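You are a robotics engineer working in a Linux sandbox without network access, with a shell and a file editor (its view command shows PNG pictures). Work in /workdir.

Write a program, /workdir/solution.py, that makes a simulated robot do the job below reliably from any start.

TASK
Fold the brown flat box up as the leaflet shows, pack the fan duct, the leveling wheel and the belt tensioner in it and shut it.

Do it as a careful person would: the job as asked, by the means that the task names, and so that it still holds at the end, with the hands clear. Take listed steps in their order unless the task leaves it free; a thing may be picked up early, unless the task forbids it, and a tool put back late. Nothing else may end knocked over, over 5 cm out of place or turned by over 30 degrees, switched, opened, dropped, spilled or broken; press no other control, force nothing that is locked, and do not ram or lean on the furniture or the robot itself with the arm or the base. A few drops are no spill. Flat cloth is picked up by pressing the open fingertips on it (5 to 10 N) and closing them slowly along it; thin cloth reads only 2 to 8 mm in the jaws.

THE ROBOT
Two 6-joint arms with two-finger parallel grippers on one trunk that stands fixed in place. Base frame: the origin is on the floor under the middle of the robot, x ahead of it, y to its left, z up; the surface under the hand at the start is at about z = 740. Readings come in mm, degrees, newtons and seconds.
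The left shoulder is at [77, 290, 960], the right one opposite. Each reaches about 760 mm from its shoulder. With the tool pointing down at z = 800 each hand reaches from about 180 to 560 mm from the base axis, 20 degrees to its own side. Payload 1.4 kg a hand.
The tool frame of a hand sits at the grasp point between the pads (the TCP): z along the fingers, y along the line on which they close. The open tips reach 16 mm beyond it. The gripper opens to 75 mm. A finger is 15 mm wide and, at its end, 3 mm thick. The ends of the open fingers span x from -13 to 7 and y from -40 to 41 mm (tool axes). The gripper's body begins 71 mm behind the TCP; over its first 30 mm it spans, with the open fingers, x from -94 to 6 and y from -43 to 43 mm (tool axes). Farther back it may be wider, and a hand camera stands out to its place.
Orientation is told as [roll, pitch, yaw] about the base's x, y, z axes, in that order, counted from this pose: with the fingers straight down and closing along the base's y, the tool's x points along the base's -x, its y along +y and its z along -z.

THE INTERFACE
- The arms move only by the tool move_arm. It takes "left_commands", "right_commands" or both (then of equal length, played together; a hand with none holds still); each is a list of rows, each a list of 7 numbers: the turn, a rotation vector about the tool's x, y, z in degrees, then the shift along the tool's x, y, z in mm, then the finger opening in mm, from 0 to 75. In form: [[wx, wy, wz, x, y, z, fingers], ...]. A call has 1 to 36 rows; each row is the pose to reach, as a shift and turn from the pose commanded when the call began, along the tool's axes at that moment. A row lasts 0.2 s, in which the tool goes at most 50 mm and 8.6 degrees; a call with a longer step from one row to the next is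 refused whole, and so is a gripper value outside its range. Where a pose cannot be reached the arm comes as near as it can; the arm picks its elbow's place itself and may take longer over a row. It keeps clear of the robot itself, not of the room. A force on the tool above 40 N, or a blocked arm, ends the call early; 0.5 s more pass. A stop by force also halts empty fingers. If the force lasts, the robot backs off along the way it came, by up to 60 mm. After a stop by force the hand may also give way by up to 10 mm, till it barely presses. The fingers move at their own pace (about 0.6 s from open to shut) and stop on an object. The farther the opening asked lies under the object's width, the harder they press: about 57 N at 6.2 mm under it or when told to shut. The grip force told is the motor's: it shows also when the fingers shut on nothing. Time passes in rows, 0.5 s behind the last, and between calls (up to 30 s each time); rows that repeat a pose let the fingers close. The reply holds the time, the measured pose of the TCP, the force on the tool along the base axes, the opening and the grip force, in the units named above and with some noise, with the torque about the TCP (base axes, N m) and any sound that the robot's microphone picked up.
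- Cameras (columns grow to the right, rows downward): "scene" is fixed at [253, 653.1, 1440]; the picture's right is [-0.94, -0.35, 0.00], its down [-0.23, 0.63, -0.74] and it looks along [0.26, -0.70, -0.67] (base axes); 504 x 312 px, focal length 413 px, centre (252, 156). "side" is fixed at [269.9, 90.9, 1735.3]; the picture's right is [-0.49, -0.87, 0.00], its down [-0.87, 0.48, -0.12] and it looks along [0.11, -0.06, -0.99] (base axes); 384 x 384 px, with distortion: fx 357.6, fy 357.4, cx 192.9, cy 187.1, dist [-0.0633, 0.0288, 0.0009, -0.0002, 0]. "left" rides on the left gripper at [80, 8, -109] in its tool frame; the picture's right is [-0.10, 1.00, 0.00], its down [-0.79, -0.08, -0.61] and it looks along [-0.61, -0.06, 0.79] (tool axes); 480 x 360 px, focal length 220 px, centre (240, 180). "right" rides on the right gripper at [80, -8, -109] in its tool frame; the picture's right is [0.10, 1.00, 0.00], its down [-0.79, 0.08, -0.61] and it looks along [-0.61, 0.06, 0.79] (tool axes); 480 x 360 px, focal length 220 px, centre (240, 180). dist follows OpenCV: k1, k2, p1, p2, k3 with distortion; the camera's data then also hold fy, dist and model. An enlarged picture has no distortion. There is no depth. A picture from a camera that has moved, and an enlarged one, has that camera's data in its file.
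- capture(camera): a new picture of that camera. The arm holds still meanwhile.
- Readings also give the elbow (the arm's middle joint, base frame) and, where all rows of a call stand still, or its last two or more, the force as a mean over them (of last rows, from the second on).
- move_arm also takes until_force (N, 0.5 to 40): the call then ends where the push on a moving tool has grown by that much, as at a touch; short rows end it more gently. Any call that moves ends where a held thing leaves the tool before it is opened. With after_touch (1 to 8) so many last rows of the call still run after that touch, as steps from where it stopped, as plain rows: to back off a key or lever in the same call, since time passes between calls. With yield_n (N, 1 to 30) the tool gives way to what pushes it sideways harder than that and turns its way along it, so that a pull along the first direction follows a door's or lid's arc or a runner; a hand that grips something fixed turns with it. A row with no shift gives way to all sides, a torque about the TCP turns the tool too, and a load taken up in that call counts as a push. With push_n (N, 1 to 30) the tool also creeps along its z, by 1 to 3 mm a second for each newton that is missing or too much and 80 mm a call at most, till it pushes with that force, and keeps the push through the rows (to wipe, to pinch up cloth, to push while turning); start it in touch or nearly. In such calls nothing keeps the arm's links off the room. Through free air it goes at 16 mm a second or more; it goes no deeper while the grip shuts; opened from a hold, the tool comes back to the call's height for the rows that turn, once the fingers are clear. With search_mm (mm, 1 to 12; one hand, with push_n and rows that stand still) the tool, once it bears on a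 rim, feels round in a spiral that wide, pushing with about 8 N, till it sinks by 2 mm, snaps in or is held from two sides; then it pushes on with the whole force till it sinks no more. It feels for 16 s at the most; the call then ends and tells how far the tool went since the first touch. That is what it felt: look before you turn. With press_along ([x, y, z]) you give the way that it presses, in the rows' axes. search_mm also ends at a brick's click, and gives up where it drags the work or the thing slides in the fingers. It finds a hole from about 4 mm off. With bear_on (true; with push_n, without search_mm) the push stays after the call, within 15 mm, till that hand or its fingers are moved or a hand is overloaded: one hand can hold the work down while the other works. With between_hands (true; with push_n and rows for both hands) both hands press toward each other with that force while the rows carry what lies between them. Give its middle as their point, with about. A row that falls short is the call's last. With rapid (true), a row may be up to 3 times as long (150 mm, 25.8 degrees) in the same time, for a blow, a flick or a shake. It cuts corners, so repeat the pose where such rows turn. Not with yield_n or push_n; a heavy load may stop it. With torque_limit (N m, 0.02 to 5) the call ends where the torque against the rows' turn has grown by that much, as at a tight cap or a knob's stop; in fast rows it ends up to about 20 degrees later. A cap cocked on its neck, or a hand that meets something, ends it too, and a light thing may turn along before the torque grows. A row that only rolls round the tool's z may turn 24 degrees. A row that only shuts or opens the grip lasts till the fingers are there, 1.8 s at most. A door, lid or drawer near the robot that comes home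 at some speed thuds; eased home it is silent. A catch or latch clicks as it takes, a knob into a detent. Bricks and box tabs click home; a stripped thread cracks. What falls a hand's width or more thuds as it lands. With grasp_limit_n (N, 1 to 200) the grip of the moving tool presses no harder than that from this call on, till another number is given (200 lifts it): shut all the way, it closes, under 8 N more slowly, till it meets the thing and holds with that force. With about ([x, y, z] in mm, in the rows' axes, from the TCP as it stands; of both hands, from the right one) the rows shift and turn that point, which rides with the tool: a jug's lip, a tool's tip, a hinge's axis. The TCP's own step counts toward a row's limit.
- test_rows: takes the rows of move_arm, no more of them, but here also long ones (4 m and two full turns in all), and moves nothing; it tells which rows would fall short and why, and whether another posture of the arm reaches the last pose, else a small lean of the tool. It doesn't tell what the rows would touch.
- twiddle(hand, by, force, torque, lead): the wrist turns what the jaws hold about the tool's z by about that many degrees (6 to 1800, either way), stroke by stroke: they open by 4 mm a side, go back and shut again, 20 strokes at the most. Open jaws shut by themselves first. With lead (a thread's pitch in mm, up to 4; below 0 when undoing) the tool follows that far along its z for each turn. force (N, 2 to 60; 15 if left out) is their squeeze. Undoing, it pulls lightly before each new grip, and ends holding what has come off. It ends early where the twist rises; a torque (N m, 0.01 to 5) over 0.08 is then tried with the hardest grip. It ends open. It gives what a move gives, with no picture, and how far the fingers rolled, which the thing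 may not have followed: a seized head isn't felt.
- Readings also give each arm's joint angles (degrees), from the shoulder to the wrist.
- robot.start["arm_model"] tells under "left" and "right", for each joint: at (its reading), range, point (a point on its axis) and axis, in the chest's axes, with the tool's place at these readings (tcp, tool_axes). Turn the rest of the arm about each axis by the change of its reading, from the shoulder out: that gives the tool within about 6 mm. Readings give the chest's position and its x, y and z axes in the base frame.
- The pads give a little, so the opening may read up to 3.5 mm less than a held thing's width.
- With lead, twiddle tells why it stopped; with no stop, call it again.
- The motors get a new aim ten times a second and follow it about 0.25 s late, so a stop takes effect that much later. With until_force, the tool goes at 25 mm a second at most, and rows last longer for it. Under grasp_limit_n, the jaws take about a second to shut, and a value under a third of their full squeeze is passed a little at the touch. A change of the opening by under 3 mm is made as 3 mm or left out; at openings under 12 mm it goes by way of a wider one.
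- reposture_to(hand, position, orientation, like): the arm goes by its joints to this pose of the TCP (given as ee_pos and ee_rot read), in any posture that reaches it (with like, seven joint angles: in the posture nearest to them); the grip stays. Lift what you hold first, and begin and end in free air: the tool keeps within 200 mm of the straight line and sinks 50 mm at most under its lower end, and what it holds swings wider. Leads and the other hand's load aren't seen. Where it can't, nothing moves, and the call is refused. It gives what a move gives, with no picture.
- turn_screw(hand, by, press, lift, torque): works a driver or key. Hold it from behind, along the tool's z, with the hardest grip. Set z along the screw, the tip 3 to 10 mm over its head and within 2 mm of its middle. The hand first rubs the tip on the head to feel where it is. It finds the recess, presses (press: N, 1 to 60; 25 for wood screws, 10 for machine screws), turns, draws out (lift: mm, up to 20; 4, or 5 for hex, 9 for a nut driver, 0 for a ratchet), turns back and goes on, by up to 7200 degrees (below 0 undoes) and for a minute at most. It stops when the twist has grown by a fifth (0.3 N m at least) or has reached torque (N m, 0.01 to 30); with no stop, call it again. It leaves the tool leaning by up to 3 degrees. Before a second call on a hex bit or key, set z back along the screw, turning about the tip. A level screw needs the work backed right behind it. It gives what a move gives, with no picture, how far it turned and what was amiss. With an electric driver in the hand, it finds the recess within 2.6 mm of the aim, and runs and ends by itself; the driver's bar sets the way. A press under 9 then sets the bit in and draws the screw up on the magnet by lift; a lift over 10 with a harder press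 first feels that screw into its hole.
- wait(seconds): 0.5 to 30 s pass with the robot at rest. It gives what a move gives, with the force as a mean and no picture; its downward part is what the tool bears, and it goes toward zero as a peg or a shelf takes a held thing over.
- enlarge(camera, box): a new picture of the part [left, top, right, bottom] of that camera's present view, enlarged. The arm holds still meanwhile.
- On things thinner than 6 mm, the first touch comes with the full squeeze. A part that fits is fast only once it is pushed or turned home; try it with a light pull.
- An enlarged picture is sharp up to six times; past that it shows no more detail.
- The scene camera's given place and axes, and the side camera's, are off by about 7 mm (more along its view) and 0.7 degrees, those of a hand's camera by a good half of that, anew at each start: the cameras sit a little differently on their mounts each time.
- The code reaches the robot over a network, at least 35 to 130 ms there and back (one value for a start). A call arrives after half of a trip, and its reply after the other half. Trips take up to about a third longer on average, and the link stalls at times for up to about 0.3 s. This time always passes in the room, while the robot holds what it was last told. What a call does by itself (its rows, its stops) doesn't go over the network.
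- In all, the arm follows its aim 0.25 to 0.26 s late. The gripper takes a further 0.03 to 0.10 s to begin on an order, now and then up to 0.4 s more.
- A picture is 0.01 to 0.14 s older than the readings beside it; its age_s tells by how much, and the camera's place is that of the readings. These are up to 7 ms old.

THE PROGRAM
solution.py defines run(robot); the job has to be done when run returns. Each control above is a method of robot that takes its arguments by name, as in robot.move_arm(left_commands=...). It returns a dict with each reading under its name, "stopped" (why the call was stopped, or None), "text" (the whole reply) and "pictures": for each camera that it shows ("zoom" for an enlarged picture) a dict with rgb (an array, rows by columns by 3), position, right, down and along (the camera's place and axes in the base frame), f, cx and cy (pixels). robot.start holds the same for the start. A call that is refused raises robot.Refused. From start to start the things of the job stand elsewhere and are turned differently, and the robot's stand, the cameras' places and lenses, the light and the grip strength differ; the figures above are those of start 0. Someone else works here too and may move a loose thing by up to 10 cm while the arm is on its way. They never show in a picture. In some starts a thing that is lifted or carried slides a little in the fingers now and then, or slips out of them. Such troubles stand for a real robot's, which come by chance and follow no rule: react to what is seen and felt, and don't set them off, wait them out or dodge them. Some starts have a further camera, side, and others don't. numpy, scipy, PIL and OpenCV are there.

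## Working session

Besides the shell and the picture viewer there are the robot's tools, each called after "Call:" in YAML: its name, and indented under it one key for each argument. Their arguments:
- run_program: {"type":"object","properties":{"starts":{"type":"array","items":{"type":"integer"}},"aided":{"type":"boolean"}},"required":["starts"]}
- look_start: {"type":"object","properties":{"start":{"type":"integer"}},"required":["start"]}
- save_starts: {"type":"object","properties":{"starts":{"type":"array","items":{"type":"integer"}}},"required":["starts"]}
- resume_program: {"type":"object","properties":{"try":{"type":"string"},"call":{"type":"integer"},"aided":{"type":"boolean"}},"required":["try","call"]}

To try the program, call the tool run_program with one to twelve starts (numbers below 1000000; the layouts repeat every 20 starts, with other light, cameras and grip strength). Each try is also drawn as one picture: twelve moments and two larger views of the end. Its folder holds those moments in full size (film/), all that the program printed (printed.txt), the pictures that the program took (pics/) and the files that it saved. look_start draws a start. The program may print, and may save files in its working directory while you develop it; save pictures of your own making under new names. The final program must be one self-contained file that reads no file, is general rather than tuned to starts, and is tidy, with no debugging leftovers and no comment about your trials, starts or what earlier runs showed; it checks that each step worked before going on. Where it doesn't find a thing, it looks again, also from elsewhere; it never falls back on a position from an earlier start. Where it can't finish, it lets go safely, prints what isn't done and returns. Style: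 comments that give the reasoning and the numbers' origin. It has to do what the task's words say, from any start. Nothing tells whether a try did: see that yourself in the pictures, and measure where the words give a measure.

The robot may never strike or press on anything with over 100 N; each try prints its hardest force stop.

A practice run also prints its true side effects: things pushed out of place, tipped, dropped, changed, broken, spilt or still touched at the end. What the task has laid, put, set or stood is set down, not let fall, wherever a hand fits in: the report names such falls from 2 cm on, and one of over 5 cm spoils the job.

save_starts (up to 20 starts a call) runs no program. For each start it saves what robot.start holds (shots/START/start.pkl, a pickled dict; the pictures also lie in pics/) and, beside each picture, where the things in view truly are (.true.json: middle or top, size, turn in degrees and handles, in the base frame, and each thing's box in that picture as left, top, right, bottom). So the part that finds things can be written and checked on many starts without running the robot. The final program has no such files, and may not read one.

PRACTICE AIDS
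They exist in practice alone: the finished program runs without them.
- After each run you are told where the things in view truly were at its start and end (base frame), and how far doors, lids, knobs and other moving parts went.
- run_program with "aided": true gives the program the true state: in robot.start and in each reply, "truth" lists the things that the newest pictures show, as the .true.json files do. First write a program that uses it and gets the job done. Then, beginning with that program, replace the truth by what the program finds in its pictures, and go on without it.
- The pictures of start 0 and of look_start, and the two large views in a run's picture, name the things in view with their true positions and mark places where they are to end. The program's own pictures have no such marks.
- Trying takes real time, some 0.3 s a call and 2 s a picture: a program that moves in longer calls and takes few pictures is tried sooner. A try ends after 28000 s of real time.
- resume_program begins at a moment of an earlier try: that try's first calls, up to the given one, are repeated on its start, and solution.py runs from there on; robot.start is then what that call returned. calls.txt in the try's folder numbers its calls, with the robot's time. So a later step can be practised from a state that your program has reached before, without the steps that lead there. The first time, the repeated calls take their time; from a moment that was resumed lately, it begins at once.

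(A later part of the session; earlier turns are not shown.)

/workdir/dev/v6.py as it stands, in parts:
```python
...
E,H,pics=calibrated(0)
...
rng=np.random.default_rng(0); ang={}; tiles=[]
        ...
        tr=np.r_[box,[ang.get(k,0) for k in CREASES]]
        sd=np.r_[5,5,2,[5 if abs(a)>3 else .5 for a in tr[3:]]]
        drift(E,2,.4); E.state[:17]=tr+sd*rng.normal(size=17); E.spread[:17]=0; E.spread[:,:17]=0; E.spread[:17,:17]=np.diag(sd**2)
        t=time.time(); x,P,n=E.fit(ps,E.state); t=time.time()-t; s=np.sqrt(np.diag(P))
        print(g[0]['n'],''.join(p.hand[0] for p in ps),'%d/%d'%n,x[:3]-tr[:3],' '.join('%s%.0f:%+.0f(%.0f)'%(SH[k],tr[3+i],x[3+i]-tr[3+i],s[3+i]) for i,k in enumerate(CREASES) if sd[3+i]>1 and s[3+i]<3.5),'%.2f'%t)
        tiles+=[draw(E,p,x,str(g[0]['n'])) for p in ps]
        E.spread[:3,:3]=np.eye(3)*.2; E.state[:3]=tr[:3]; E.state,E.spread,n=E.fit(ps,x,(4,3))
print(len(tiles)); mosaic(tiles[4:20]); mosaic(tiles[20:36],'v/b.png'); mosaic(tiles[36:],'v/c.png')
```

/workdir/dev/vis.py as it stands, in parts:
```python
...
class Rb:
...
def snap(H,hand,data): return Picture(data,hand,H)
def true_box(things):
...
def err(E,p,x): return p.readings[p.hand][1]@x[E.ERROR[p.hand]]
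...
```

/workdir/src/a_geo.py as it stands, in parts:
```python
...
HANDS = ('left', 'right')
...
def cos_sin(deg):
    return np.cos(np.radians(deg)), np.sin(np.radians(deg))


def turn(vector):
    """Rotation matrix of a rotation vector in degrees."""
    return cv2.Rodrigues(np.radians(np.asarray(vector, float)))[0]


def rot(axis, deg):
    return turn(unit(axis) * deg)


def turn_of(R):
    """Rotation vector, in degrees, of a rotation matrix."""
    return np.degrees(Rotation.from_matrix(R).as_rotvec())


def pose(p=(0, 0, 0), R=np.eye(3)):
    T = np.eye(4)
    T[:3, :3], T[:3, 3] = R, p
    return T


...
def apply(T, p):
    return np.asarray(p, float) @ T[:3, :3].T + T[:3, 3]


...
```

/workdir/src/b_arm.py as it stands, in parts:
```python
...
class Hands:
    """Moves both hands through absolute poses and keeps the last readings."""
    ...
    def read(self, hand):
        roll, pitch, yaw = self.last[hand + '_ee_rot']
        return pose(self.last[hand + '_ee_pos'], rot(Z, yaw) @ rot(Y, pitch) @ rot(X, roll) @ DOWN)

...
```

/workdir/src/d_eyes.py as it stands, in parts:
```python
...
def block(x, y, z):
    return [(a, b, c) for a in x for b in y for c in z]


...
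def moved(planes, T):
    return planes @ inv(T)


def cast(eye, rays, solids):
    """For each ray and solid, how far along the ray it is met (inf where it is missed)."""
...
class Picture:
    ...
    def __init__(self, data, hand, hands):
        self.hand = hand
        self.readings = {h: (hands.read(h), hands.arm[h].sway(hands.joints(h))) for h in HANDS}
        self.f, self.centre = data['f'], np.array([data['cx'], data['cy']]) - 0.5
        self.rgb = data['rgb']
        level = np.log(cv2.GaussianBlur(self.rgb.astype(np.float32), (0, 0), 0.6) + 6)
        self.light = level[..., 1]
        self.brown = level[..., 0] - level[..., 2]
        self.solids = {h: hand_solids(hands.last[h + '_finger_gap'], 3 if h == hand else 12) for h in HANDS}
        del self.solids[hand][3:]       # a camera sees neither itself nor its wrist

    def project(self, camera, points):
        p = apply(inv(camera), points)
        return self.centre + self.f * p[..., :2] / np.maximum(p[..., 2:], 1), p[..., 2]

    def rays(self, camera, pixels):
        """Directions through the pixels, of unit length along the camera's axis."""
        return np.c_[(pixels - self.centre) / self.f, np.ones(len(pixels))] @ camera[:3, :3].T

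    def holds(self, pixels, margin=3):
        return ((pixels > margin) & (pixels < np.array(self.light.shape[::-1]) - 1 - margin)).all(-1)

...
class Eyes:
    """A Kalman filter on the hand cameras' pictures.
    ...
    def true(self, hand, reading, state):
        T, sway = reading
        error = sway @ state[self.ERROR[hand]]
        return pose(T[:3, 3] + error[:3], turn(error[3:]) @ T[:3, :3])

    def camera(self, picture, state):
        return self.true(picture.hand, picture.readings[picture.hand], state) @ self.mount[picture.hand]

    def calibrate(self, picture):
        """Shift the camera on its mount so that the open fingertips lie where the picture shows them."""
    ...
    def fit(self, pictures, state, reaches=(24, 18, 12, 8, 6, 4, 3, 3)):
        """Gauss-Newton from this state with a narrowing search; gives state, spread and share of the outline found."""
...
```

View /workdir/v/a.png

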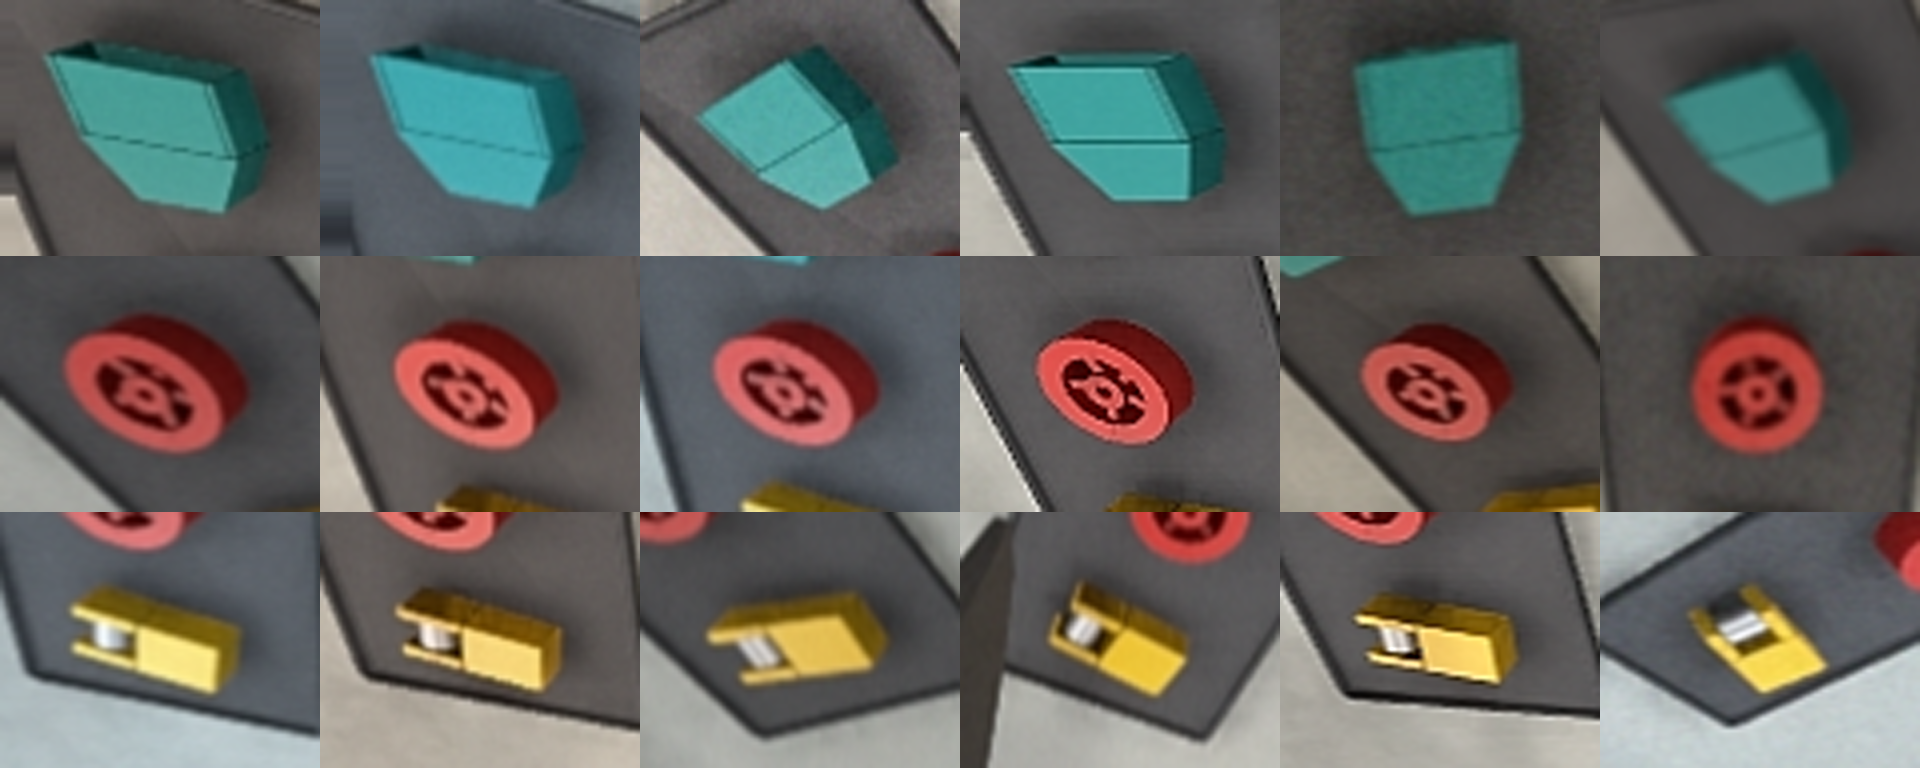

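```bash
cd /workdir; python3 - <<'EOF'
s=open('src/d_eyes.py').read()
s=s.replace("""        self.light = level[..., 1]
""","""        self.level = level
        self.light = level[..., 1]
""")
open('src/d_eyes.py','w').write(s)
EOF
cat > dev/p1.py <<'EOF'
exec(open('/workdir/dev/vis.py').read())
DIRS=np.array([cos_sin(a) for a in range(0,360,15)])
TEST={'fan duct':lambda rg,gb:(rg<-0.35)&(gb>-0.3),'leveling wheel':lambda rg,gb:rg>0.65,'belt tensioner':lambda rg,gb:(gb>0.8)&(rg<0.55)}
obs={n:[] for n in TEST}
for s in range(20):
    S=pickle.load(open(f'shots/{s}/start.pkl','rb')); H=Hands(Rb(S)); E=Eyes(H)
    th=json.load(open(f'shots/{s}/pics/000_left.true.json'))['things']; T={t['name']:t for t in th}
    E.state[:3]=true_box(th); E.spread[:3,:3]=np.diag([.1,.1,.01])
    for h in HANDS:
        p=snap(H,h,S['pictures'][h]); E.calibrate(p)
        x,P,n=E.fit([p],E.state,(30,30,24,18,12,8,6,4,3,3)); cam=E.camera(p,x)
        for name,f in TEST.items():
            t=T[name]; u,d=p.project(cam,t['centre'])
            m=np.uint8(f(p.level[...,0]-p.level[...,1],p.level[...,1]-p.level[...,2])); m=cv2.morphologyEx(m,cv2.MORPH_OPEN,np.ones((2,2)),anchor=(0,0)) if 0 else m
            k,lab,st,ce=cv2.connectedComponentsWithStats(m)
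            c=[i for i in range(1,k) if np.linalg.norm(ce[i]-u)<30 and st[i,4]>80]
            if not c: continue
            px=np.argwhere(np.isin(lab,c))[:,::-1].astype(float); ext=px[(px@DIRS.T).argmax(0)]+3*DIRS
            hands=[moved(q,E.true(h,p.readings[h],x)) for q in p.solids[h]]
            if not p.holds(ext,1).all() or np.isfinite(cast(cam[:3,3],p.rays(cam,ext),hands)).any(): continue
            obs[name].append((p,cam,t,(px@DIRS.T).max(0)))
shape={'fan duct':(lambda v:np.array([(x,s*y,z) for x,y,zs in((-v[0],v[1],(0,19)),(v[2],v[1],(0,19)),(v[0],v[3],(v[5],v[4]))) for s in(1,-1) for z in zs]),[22,24,2,15,19,0]),
 'leveling wheel':(lambda v:np.array([(v[0]*cos_sin(a)[0],v[0]*cos_sin(a)[1],z) for a in range(0,360,10) for z in(0,18)]),[23]),
 'belt tensioner':(lambda v:np.array(block((-v[0],v[0]),(-v[1],v[1]),(0,18))),[14,28])}
for name,(f,v0) in shape.items():
    O=obs[name]; k=len(v0)
    def res(z):
        out=[]
        for i,(p,cam,t,sup) in enumerate(O):
            d=z[k+1+3*i:k+4+3*i]
            M=pose([t['centre'][0]+d[0],t['centre'][1]+d[1],744],rot(Z,t['yaw']+90+d[2]))
            out+=[(p.project(cam,apply(M,f(z[:k])))[0]@DIRS.T).max(0)+z[k]-sup,d/[5,5,2]]
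        return np.concatenate(out+[(z[:k]-v0)/3])
    r=least_squares(res,np.r_[v0,0,np.zeros(3*len(O))],loss='soft_l1'); print(name,len(O),r.x[:k+1],'rms %.2f'%np.sqrt(np.mean(r.fun**2)),np.std(r.x[k+1:].reshape(-1,3),0))
EOF
python3 dev/p1.py
```

```text
fan duct 32 [21.2 23.   3.3 13.  17.9  2.2 -0.1] rms 0.50 [1.  0.9 0.6]
leveling wheel 30 [23.9 -1.4] rms 0.87 [6.3 7.8 0.1]
belt tensioner 18 [ 8.9 25.8 -1.3] rms 1.70 [ 8.4 10.9  2. ]
```

```bash
cd /workdir; cat >> dev/p1.py <<'EOF'
    D=r.x[k+1:].reshape(-1,3); R=r.fun[:-k].reshape(len(O),-1)[:,:24]
    print(' '.join('%s(%.0f,%.0f|%.1f)'%(o[0].hand[0],*d[:2],np.sqrt(np.mean(e**2))) for o,d,e in zip(O,D,R)))
EOF
python3 dev/p1.py
```

```text
fan duct 32 [21.2 23.   3.3 13.  17.9  2.2 -0.1] rms 0.50 [1.  0.9 0.6]
r(-1,-1|0.6) l(0,-0|0.6) l(0,-1|0.4) r(0,-2|0.5) l(1,-2|0.3) r(-1,-1|0.5) l(-0,-1|0.5) r(-1,-1|0.5) r(1,-2|0.5) l(-1,0|0.6) r(1,-1|0.3) l(1,-2|0.3) l(1,-2|0.4) r(2,-1|0.5) l(-1,1|0.7) r(0,-1|0.5) l(1,-2|0.5) r(-0,-2|1.1) l(1,-2|0.3) r(-2,-1|0.4) l(1,-2|0.4) r(2,-1|0.4) l(0,-1|0.5) r(1,-3|0.7) l(1,-3|0.3) r(0,-1|0.6) l(0,-1|0.6) r(-1,-0|0.5) l(2,-3|0.5) l(-0,-1|0.9) l(2,-2|0.4) r(1,-0|0.4)
leveling wheel 30 [23.9 -1.4] rms 0.87 [6.3 7.8 0.1]
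l(-1,0|0.2) r(-0,-2|0.7) l(-1,1|1.1) l(0,-1|0.4) r(-0,-2|0.2) r(-2,-2|0.6) l(-0,-1|0.3) l(-0,-3|0.3) r(0,-3|0.6) r(1,-2|0.7) l(0,1|1.5) r(-25,-43|0.8) l(0,1|0.9) r(0,-2|0.3) l(-4,3|1.5) r(-1,-2|0.4) l(2,-1|0.6) l(-1,-0|1.5) r(-3,-3|0.7) l(0,-1|0.5) r(1,-1|0.7) r(2,-2|1.1) l(0,-1|0.5) r(-0,-2|0.6) l(-0,1|0.5) r(-3,-2|1.3) r(23,-8|0.6) l(-2,2|1.6) l(2,-1|0.4) r(1,-1|0.5)
belt tensioner 18 [ 8.9 25.8 -1.3] rms 1.70 [ 8.4 10.9  2. ]
r(-5,-1|1.3) l(-2,2|2.2) r(33,48|3.4) r(-3,-1|2.0) r(-6,1|1.4) l(-3,3|1.8) l(-2,1|1.8) r(-4,-1|1.1) r(-3,1|1.1) r(-3,-3|1.1) r(-3,1|1.0) r(-4,0|1.2) r(0,3|1.3) r(-0,1|1.2) l(-1,0|1.9) r(-3,1|1.4) r(-4,3|2.0) r(-2,3|1.2)
```

```bash
cd /workdir; python3 - <<'EOF'
s=open('dev/p1.py').read()
s=s.replace("(gb>0.8)&(rg<0.55)","(gb-rg>0.32)&(rg>-0.12)&(gb>0.45)").replace("st[i,4]>80","st[i,4]>15").replace("rg>0.65","rg>0.55").replace("x,P,n=E.fit([p],E.state,(30,30,24,18,12,8,6,4,3,3)); cam=E.camera(p,x)","x,P,n=E.fit([p],E.state,(30,30,24,18,12,8,6,4,3,3)); cam=E.camera(p,x)\n        if n[0]<60: continue")
s=s.replace("    print(' '.join('%s(","    if 'belt' in name: print(' '.join('%s(")
open('dev/p1.py','w').write(s)
EOF
python3 dev/p1.py
```

```text
fan duct 32 [21.2 23.   3.3 13.  17.9  2.2 -0.1] rms 0.50 [1.  0.9 0.6]
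leveling wheel 27 [23.7 -0.7] rms 0.52 [1.1 0.9 0.1]
belt tensioner 16 [11.8 26.6 -0.2] rms 0.83 [1.6 0.9 0.8]
r(0,-2|0.6) l(-0,1|2.0) r(2,-2|0.4) r(-2,-0|0.4) l(-0,0|1.4) l(0,-1|0.5) r(0,-1|0.5) r(1,-0|0.4) r(1,-1|0.5) r(1,-1|0.4) r(-0,-1|0.4) r(4,-0|0.5) r(4,-1|0.7) l(1,-2|1.8) r(0,-2|0.4) r(2,0|0.6)
```

```bash
cd /workdir; cat > dev/l2.py <<'EOF'
exec(open('/workdir/dev/vis.py').read())
for s in (0,1,3,5,6,15):
    L=pickle.load(open(f'runs/049_start{s}/log.pkl','rb')); S=L['start']; H=Hands(Rb(S)); o={h:'' for h in HANDS}; D={h:[] for h in HANDS}
    for e in L['log']:
        if e['call']=='move_arm':
            H.last=e['reply']
            for h in HANDS:
                c=e['kw'].get(h+'_commands')
                if c:
                    H.command[h]=H.command[h]@pose(c[-1][3:6],turn(c[-1][:3])); T=H.read(h)
                    o[h]+=' %d,%d,%d'%tuple((T[:3,3]-H.command[h][:3,3]).round()); D[h].append(np.linalg.norm(turn_of(T[:3,:3]@H.command[h][:3,:3].T)))
    for h in HANDS: print(s,h[0],o[h],'| deg %.1f'%np.median(D[h]))
EOF
python3 dev/l2.py; grep -n "flap\|shut" runs/048_start0/printed.txt | head -3; sed -n 1,60p runs/024_start0/printed.txt | cut -c1-150
```

```text
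0 l  0,2,1 0,-1,3 0,1,-1 0,0,1 0,0,1 -1,1,-1 0,1,1 1,-1,2 29,-40,47 -1,0,-1 -1,0,-2 -1,0,-2 | deg 0.3
0 r  2,0,-2 0,0,2 -1,0,2 -1,-1,-2 1,0,2 41,73,85 -1,0,-2 -2,-1,-3 | deg 0.5
1 l  1,1,-2 1,-1,2 -1,0,-1 -1,0,0 0,-1,0 0,0,-1 0,1,0 2,-2,1 23,-32,38 -2,1,-2 -1,0,-2 2,0,-2 | deg 0.4
1 r  0,0,-1 1,1,2 2,1,3 -1,-1,-5 -1,0,-1 39,82,95 1,0,-3 1,-1,-5 | deg 0.6
3 l  1,-2,1 1,-1,2 0,1,-1 -1,1,-1 -1,0,1 -1,0,-2 0,0,-1 1,-1,1 23,-32,36 -2,0,-1 -1,0,-2 1,2,1 | deg 0.4
3 r  2,-1,0 0,1,1 0,0,1 -1,0,-3 -1,2,2 36,84,93 -1,1,-2 -1,0,-3 | deg 0.5
5 l  1,1,1 -1,-1,2 -1,0,0 -1,1,-2 0,0,0 0,0,-1 -1,1,0 1,-1,1 22,-27,40 -2,0,-2 -2,1,-2 0,-1,-3 | deg 0.3
5 r  0,-1,-1 -1,0,3 0,0,2 -1,-1,-3 -1,-1,-2 37,80,97 0,0,-2 -1,-1,-3 | deg 0.7
6 l  1,0,2 1,0,1 0,0,-1 -1,0,0 0,1,1 0,1,-1 1,2,0 1,0,0 27,-34,45 -2,-1,-1 -2,-1,-2 0,-2,-2 | deg 0.4
6 r  0,0,-2 2,-2,2 1,0,2 -1,-1,-3 0,1,4 40,79,93 -2,0,-1 -2,-1,-3 | deg 0.7
15 l  1,1,-2 0,0,0 -2,0,-2 -1,0,1 0,0,1 -2,1,0 0,0,0 1,-1,3 24,-33,39 -1,1,0 0,0,-1 -1,1,0 | deg 0.4
15 r  0,-1,-1 -1,-3,2 1,0,1 -2,-2,-3 1,0,2 38,78,86 0,-1,-2 0,0,-4 | deg 0.5
1:== shut call 222 t 338.7
== sideL call 24 t 41.2
under #26 [  1 121   8][-3 -4  1] box 345 128 3 t0 LS 25 RS 18
75 [-2.  9. -5.] [ 0.  0. -4.] #27 [ 2 85 31][-2 -4 -2] box 345 128 3 t0 LS 83 RS 18
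118 [-1.  4.  3.] [ 0.  1. -2.] #28 [ 1 68 26][-5 -3 -1] box 345 128 3 t0 LS 116 RS 18
148 [-1. -3.  2.] [ 0.  0. -0.] #29 [ 1 60 20][ 3 -4 -5] box 345 128 3 t0 LS 135 RS 18
156 [-0. -5. -1.] [ 0. -2. -1.] #30 [ 0 60 19][ -1  -4 -10] box 345 128 3 t0 LS 136 RS 18 LFE -3 LBE -3
free #36  box 345 128 3 t0 LS 78 RS 18
== sideR call 36 t 58.2
under #38 [   0 -120   10][ 4  4 -2] box 345 128 3 t0 LS 78 RS 18
75 [ -0. -17. -15.] [  0.   0. -12.] #39 [  0 -78  41][ 4  5 -1] box 345 128 3 t0 LS 78 RS 95
118 [ -1. -16.  -1.] [  0.  -6. -13.] #40 [  1 -56  30][-2  2 -6] box 345 128 3 t0 LS 78 RS 136
148 [-1. -2. -5.] [  0.  -7. -17.] #41 [  1 -55  27][  1   3 -10] box 345 128 3 t0 LS 78 RS 141 RFE -13 RBE -13
156 [-1. -1. -7.] [  0.  -7. -22.] #42 [  1 -54  25][  2   3 -13] box 345 128 3 t0 LS 78 RS 144 RFE -20 RBE -19
free #48  box 345 128 3 t0 LS 78 RS 84 RFE -9 RBE -9
== turn call 48 t 75.9
grip #50 [ 0 86 26][ 1 -1 -1] box 348 129 5 t0 LS 77 RS 84 RBE -9
carried #51 [-6 77 31][-5  1 -8] box 346 169 81 t0 LS 78 RS 83 RBE -9
free #55  box 346 168 81 t0 LS 78 RS 83
== earsB call 55 t 86.0
60 [3. 1. 3.] #59 [ 83 -58  19][-4  7  2] box 346 168 81 t0 LS 78 RS 91 RFE -9 RBE 57
120 [-1.  0. -1.] #60 [ 54 -53  23][-2  3  0] box 346 169 81 t0 LS 78 RS 78 RFE -9 RBE 118
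152 [-1.  3. -2.] #61 [ 40 -68  23][-1 -2  1] box 346 169 81 t0 LS 78 RS 74 RFE -9 RBE 153
held #64  box 346 169 81 t0 LS 78 RS 74 RFE -9 RBE 153
60 [ 1. -4. -0.] #68 [85 63 24][ 1 -3 -1] box 346 169 81 t0 LS 91 RS 73 RFE -9 LBE 61
120 [ 2. -1. -1.] #69 [51 56 26][ 0 -4 -1] box 346 169 81 t0 LS 74 RS 73 RFE -9 LBE 118 RBE 86
152 [-0. -4.  1.] #70 [39 71 21][-2  0  0] box 346 169 81 t0 LS 70 RS 73 RFE -9 LBE 146 RBE 86
held #73  box 346 169 81 t0 LS 70 RS 73 RFE -9 LBE 146 RBE 86
free #78  box 346 169 81 t0 LS 70 RS 73 RFE -9 LBE 82 RBE 86
== earsF call 78 t 112.6
60 [-0. -6.  4.] #82 [-81 -54  23][-4  5  2] box 346 169 81 t0 LS 70 RS 82 RFE 59 LBE 82 RBE 86
120 [-2.  6. -1.] #83 [-45 -45  27][-3  3  1] box 346 169 81 t0 LS 70 RS 79 RFE 122 LBE 82 RBE 86
152 [-1.  9. -6.] #84 [-29 -56  29][ 6 -7 -2] box 346 169 81 t0 LS 70 RS 75 RFE 146 LBE 82 RBE 86
held #87  box 346 169 81 t0 LS 70 RS 75 RFE 146 LBE 82 RBE 86
60 [0. 2. 0.] #91 [-82  60  27][-1  0  2] box 346 169 81 t0 LS 76 RS 74 LFE 66 RFE 83 LBE 82 RBE 86
120 [-6. -5. -5.] #92 [-41  48  33][ 4 -2 -2] box 346 169 81 t0 LS 73 RS 74 LFE 128 RFE 83 LBE 82 RBE 86
152 [ 2. -2.  2.] #93 [-32  52  21][ 2  0 -1] box 346 169 81 t0 LS 70 RS 74 LFE 140 RFE 83 LBE 82 RBE 86
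held #96  box 346 169 81 t0 LS 70 RS 74 LFE 140 RFE 83 LBE 82 RBE 86
free #101  box 346 169 81 t0 LS 70 RS 74 LFE 79 RFE 83 LBE 82 RBE 86
== flift call 101 t 144.9
push #104 [-151    1    4][ 9  3 -3] box 346 169 81 t0 LS 70 RS 74 LFE 79 RFE 83 LBE 82 RBE 86
10 #105 [-143    0   35][12  1  0] box 346 169 81 t0 LS 70 RS 74 FW 6 WT 15 IW 14 LFE 79 RFE 83 LBE 82 RBE 86
20 #106 [-78  -6  64][ 2 -1  2] box 346 169 81 t0 LS 70 RS 74 WT 17 IW 3 LFE 79 RFE 83 LBE 82 RBE 86
30 #107 [-65  -8  74][ 8 -4  0] box 346 169 81 t0 LS 70 RS 74 WT 17 IW 3 LFE 79 RFE 83 LBE 82 RBE 86
40 #108 [-68  -5  71][ 7 -6 -1] box 346 169 81 t0 LS 70 RS 74 WT 17 IW 3 LFE 79 RFE 83 LBE 82 RBE 86
off #113  box 346 169 81 t0 LS 70 RS 74 WT 17 IW 3 LFE 79 RFE 83 LBE 82 RBE 86
== fover call 113 t 165.3
under #114 [-151    0    9][ 2 -2 -3] box 346 169 82 t0 LS 70 RS 74 WT 18 IW 4 LFE 79 RFE 83 LBE 82 RBE 86
30 [-0. -0. -0.] #115 [-134    0   39][2 1 1] box 346 169 82 t0 LS 70 RS 74 FW 10 WT 34 IW 12 LFE 79 RFE 83 LBE 82 RBE 86
60 [-5. -0. -6.] #116 [-96   0  75][ 6 -3  1] box 346 169 82 t0 LS 70 RS 74 FW 45 WT 37 IW 13 LFE 79 RFE 83 LBE 82 RBE 86
88 [-5. -0. -4.] #117 [-60   0  81][ 5 -2 -1] box 346 169 82 t0 LS 70 RS 74 FW 73 WT 37 IW 13 LFE 83 RFE 84 LBE 82 RBE 86
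40 [-14.   1.  -1.] g9 #118 [-34  -1  75][ 3 -1 -3] box 346 169 82 t0 LS 72 RS 75 FW 94 WT 36 IW 13 LFE 105 RFE 103 LBE 82 RBE 86
70 [-5.  4. -3.] g45 #119 [-32  -4  65][-4  1 -5] box 346 169 82 t0 LS 77 RS 78 FW 92 WT 48 IW 18 LFE 105 RFE 104 LBE 82 RBE 86
100 [4. 3. 6.] g58 #120 [-38  -3  41][-3  0 -6] box 346 168 82 t0 LS 90 RS 90 FW 82 WT 90 IW 23 LFE 90 RFE 90 LBE 82 RBE 86
120 [ 3.  0. -4.] g37 #121 [-38   0  40][ 0 -1 -7] box 346 168 82 t0 LS 90 RS 90 FW 82 WT 88 IW 28 LFE 89 RFE 89 LBE 82 RBE 86
135 [-2. -0. 10.] g31 #122 [-37   0  20][ 3 -2 -3] box 346 168 82 t0 LS 90 RS 90 FW 88 WT 98 IW 46 LFE 90 RFE 90 LBE 82 RBE 86
150 [0. 0. 6.] g23 #123 [-44   0  17][ 5 -3 -2] box 346 168 82 t0 LS 90 RS 90 FW 88 WT 98 IW 59 LFE 90 RFE 90 LBE 82 RBE 86
165 [0. 0. 1.] g16 #124 [-51   0  18][ 2 -1  0] box 346 168 82 t0 LS 88 RS 88 FW 88 WT 79 IW 88 LFE 90 RFE 90 LBE 82 RBE 86
180 [-0.  0. -2.] g8 #125 [-57   0  19][ 3 -2  0] box 346 168 82 t0 LS 88 RS 88 FW 90 WT 73 IW 108 LFE 90 RFE 90 LBE 82 RBE 86
free #132  box 345 168 82 t0 LS 88 RS 88 FW 90 WT 76 IW 103 LFE 90 RFE 90 LBE 82 RBE 86
```

```bash
cd /workdir; python3 - <<'EOF'
s=open('dev/v6.py').read()
s=s.replace("        print(g[0]['n'],''.join","        if 0: print(g[0]['n'],''.join").replace("tr+sd*rng.normal(size=17)","tr").replace("sd=np.r_[5,5,2,[5 if abs(a)>3 else .5 for a in tr[3:]]]","sd=np.r_[.6,.6,.4,[1 for a in tr[3:]]]")
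s=s.replace("        E.spread[:3,:3]=np.eye(3)*.2; E.state[:3]=tr[:3]; E.state,E.spread,n=E.fit(ps,x,(4,3))","        E.state,E.spread=x,P; B=rot(Z,-tr[2]); print(g[0]['n'],' '.join('%s %d,%d,%d/%d,%d,%d'%(p.hand[0],*(B@err(E,p,x)[:3]).round(),*(B@err(E,p,x)[3:]).round()) for p in ps),end=' | ')")
s=s.replace("print(len(tiles)); mosaic","#")
open('dev/v7.py','w').write(s)
EOF
python3 dev/v7.py; echo; sed -n 1,40p runs/029_start0/printed.txt | cut -c1-130 | grep -v "^$" | head -28; cut -c1-120 runs/048_start0/printed.txt | head -24
```

```text
34 l 3,0,6/-1,3,1 r -1,-2,-5/-1,-2,3 | 46 l 1,5,1/0,3,1 r -1,-1,-4/-1,-2,3 | 53 l 5,0,-2/3,0,1 r -3,-1,2/-1,1,3 | 63 l 4,-2,-1/2,1,1 | 72 l 3,-4,3/2,1,2 | 76 l 1,-4,3/2,2,2 r -2,-1,-6/-3,1,3 | 86 r -2,-1,-5/-2,1,3 | 95 r 2,-2,-3/-3,0,3 | 99 l 3,-2,2/3,1,1 r 2,-1,-2/-3,0,3 | 111 l 3,-2,6/3,1,1 r -2,1,-3/-2,1,3 | 126 r -2,-2,-2/-1,1,3 | 130 l 4,-2,3/3,1,1 r -2,-1,-2/-1,1,3 | 132 l 3,-3,3/3,1,1 r -1,0,-3/-1,1,3 | 138 r 1,-4,0/-2,1,3 | 140 r 1,-5,2/-2,1,3 | 142 r 3,-6,4/-2,0,3 | 144 l -2,-2,1/2,3,1 r 0,-4,0/-1,1,3 | 156 l 11,-3,-1/3,-1,1 r -2,-1,1/0,1,4 | 161 l 10,-1,-1/3,0,2 | 168 r 5,0,-6/3,0,2 | 177 r 4,0,-3/3,0,3 | 183 r 2,0,0/4,-1,1 | 187 r 1,-3,-5/3,0,2 | 192 r -2,2,-4/3,-1,2 | 198 l 7,-3,-2/3,-1,1 | 202 l -8,-7,9/3,2,2 | 209 l 3,-1,3/3,0,2 r -1,-2,0/-2,1,3 | 215 l -2,0,3/3,1,2 | 220 l -1,0,2/3,1,2 r -3,3,3/0,1,4 | 227 r 0,1,0/-3,1,3 | 230 r 2,1,2/-3,1,3 | 237 r 2,1,2/-2,1,3 | 240 r 2,0,3/-2,0,3 | 243 r 1,0,2/-1,0,3 | 246 r 1,0,2/-1,0,3 | 249 r 1,-1,2/-1,1,3 | 252 r 2,3,-2/-2,1,3 | 255 r 2,3,-2/-2,1,3 | 258 r 2,3,-2/-2,1,3 | 262 l -2,-4,1/3,0,1 r 2,3,-2/-2,1,3 | 266 r 2,3,-2/-2,1,3 | 269 r 2,3,-2/-2,1,3 | 
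== fover call 113 t 165.3
under #114 [-151    0   10][ 5 -3 -1] box 346 169 82 t0 LS 70 RS 74 WT 18 IW 4 LFE 79 RFE 83 LBE 82 RBE 86
30 [ 1.  0. -1.] #115 [-135    0   39][ 4 -1  1] box 346 169 82 t0 LS 70 RS 74 FW 9 WT 34 IW 12 LFE 79 RFE 83 LBE 82 RBE 86
60 [-5. -0. -5.] #116 [-96   0  75][ 9 -4  0] box 346 169 82 t0 LS 70 RS 74 FW 45 WT 37 IW 13 LFE 79 RFE 83 LBE 82 RBE 86
88 [-5. -0. -3.] #117 [-60   0  81][ 9 -4  0] box 346 169 82 t0 LS 70 RS 74 FW 73 WT 36 IW 13 LFE 83 RFE 84 LBE 82 RBE 86
40 [-15.  -0.  -1.] g9 #118 [-34   0  75][ 1  0 -4] box 346 169 82 t0 LS 72 RS 75 FW 94 WT 36 IW 13 LFE 105 RFE 103 LBE 82 RBE 86
70 [-5.  3. -3.] g45 #119 [-32  -3  65][ 0 -2 -6] box 346 169 82 t0 LS 77 RS 78 FW 92 WT 48 IW 18 LFE 105 RFE 104 LBE 82 RBE 86
100 [4. 3. 5.] g58 #120 [-38  -3  41][-1  0 -6] box 346 168 82 t0 LS 90 RS 90 FW 81 WT 90 IW 22 LFE 89 RFE 89 LBE 82 RBE 86
120 [ 3.  0. -3.] g36 #121 [-38   0  39][ 3 -2 -8] box 346 168 82 t0 LS 90 RS 90 FW 82 WT 87 IW 29 LFE 89 RFE 89 LBE 82 RBE 86
x-36 g30 #122 [-38   2   9][-3  2 -2] box 346 168 82 t0 LS 90 RS 90 FW 88 WT 97 IW 54 LFE 90 RFE 90 LBE 82 RBE 86
x-36 g30 #123 [-37   3   8][-1  2 -3] box 346 168 82 t0 LS 90 RS 90 FW 88 WT 97 IW 54 LFE 90 RFE 90 LBE 82 RBE 86
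x-58 g8 #124 [-58   2   8][-3  2  1] box 346 168 82 t0 LS 88 RS 88 FW 90 WT 73 IW 108 LFE 90 RFE 90 LBE 82 RBE 86
lim 25 g9.0 f24 #125 [-58   2   7][-1  1 -2] box 346 168 82 t0 LS 88 RS 88 FW 90 WT 73 IW 107 LFE 90 RFE 90 LBE 82 RBE 86
lim 12 g9.0 f13 #126 [-58   2   6][ 0  1 -7] box 346 168 82 t0 LS 88 RS 88 FW 90 WT 74 IW 107 LFE 90 RFE 90 LBE 82 RBE 86
lim 8 g9.3 f7 #127 [-58   2   4][ -2   1 -10] box 346 168 82 t0 LS 88 RS 88 FW 90 WT 80 IW 101 LFE 90 RFE 90 LBE 82 RBE 86
lim 8 g9.6 f8 #128 [-58   2   4][  0  -1 -12] box 346 168 82 t0 LS 88 RS 89 FW 90 WT 80 IW 100 LFE 90 RFE 90 LBE 82 RBE 86
open #129  box 346 168 82 t0 LS 89 RS 89 FW 89 WT 80 IW 99 LFE 90 RFE 90 LBE 82 RBE 86
free #134  box 345 168 82 t0 LS 88 RS 89 FW 89 WT 80 IW 99 LFE 90 RFE 90 LBE 82 RBE 86
== seat call 134 t 197.2
over #136 [-61  -1  52][-1  1 -1] box 345 168 82 t0 LS 88 RS 89 FW 89 WT 80 IW 99 LFE 90 RFE 90 LBE 82 RBE 86
  ~ 137 heard click, click
8 #138 [-61   0  48][ 1  0 -8] box 345 168 82 t0 LS 89 RS 89 FW 89 WT 81 IW 98 LFE 90 RFE 90 LBE 82 RBE 86
16 #140 [-61   0  46][ -1   2 -17] box 345 168 82 t0 LS 89 RS 89 FW 89 WT 83 IW 96 LFE 90 RFE 90 LBE 82 RBE 86
26 #142 [-63   2  43][  2   0 -26] box 345 168 82 t0 LS 89 RS 89 FW 89 WT 86 IW 94 LFE 90 RFE 90 LBE 82 RBE 86
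free #146  box 345 168 82 t0 LS 89 RS 89 FW 89 WT 86 IW 93 LFE 90 RFE 90 LBE 82 RBE 86
== tip call 146 t 208.2
grip #148 [-64  -1  23][ 0 -2 -1] box 346 177 83 t0 LS 89 RS 89 FW 90 WT 86 IW 95 LFE 90 RFE 90 LBE 82 RBE 86
40 #151 [-17  -5  99][ 0  0 -2] box 354 165 92 t37 LS 89 RS 89 FW 91 WT 86 IW 94 BW 36 LFE 90 RFE 90 LBE 84 RBE 86
== shut call 222 t 338.7
front [ 1.  1. -2.] #225 [-93  -1  34][1 0 0] box 380 150 109 t0 LF 65 LW 91 RW 89
pushed [ 0. -1. -0.] #228 [-74   8  32][ 1 -3 -1] box 381 156 112 t0 LF 65 LW 91 RW 89
pressed #231 [-63   3  48][  1  -2 -18] box 381 157 112 t0 LF 65 LW 91 RW 89
90 #235 [ 87   0 146][-2 -2  0] box 381 157 112 t0 BW 78 LID 7 LF 67 LW 91 RW 89
 #235 [-63   3  48][  1  -2 -18] box 381 157 112 t0 BW 78 LID 7 LF 67 LW 91 RW 89
154 #238 [ 7  0 77][ 1  2 -1] box 381 157 112 t0 BW 91 LID 62 LF 67 LW 91 RW 89
lean 24 #241 [-62   3  47][  2  -2 -17] box 381 157 112 t0 BW 90 LID 61 LF 76 LW 91 RW 89
lean 10 #244 [-62   4  46][  3  -3 -17] box 381 157 112 t0 BW 91 LID 59 LF 92 LW 91 RW 89
(90, 74, 5) #247 [ 7  1 77][ -9  -2 -12] box 381 157 112 t0 BW 91 LID 60 LF 94 LW 91 RW 89
(90, 82, 8) #250 [ 6  0 54][-3  2 -7] box 381 157 112 t0 BW 88 LID 83 LF 107 LW 91 RW 89
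holder off #253 [ 7  0 47][-1  0 -4] box 381 157 113 t0 BW 87 LID 92 LF 87 LW 91 RW 89
(90, 88, 8) #256 [ 6  0 42][-1  0 -7] box 381 157 113 t0 BW 89 LID 94 LF 86 LW 91 RW 89
(90, 92, 14) #259 [ 5  0 40][ -1   0 -15] box 381 157 113 t0 BW 90 LID 93 LF 88 LW 91 RW 89
free #264  box 381 157 113 t0 BW 87 LID 95 LF 85 LW 91 RW 89
later #267  box 381 157 113 t0 BW 87 LID 95 LF 85 LW 91 RW 89
later #270  box 381 157 113 t0 BW 87 LID 95 LF 85 LW 91 RW 89
== end call 270 t 384.6
```

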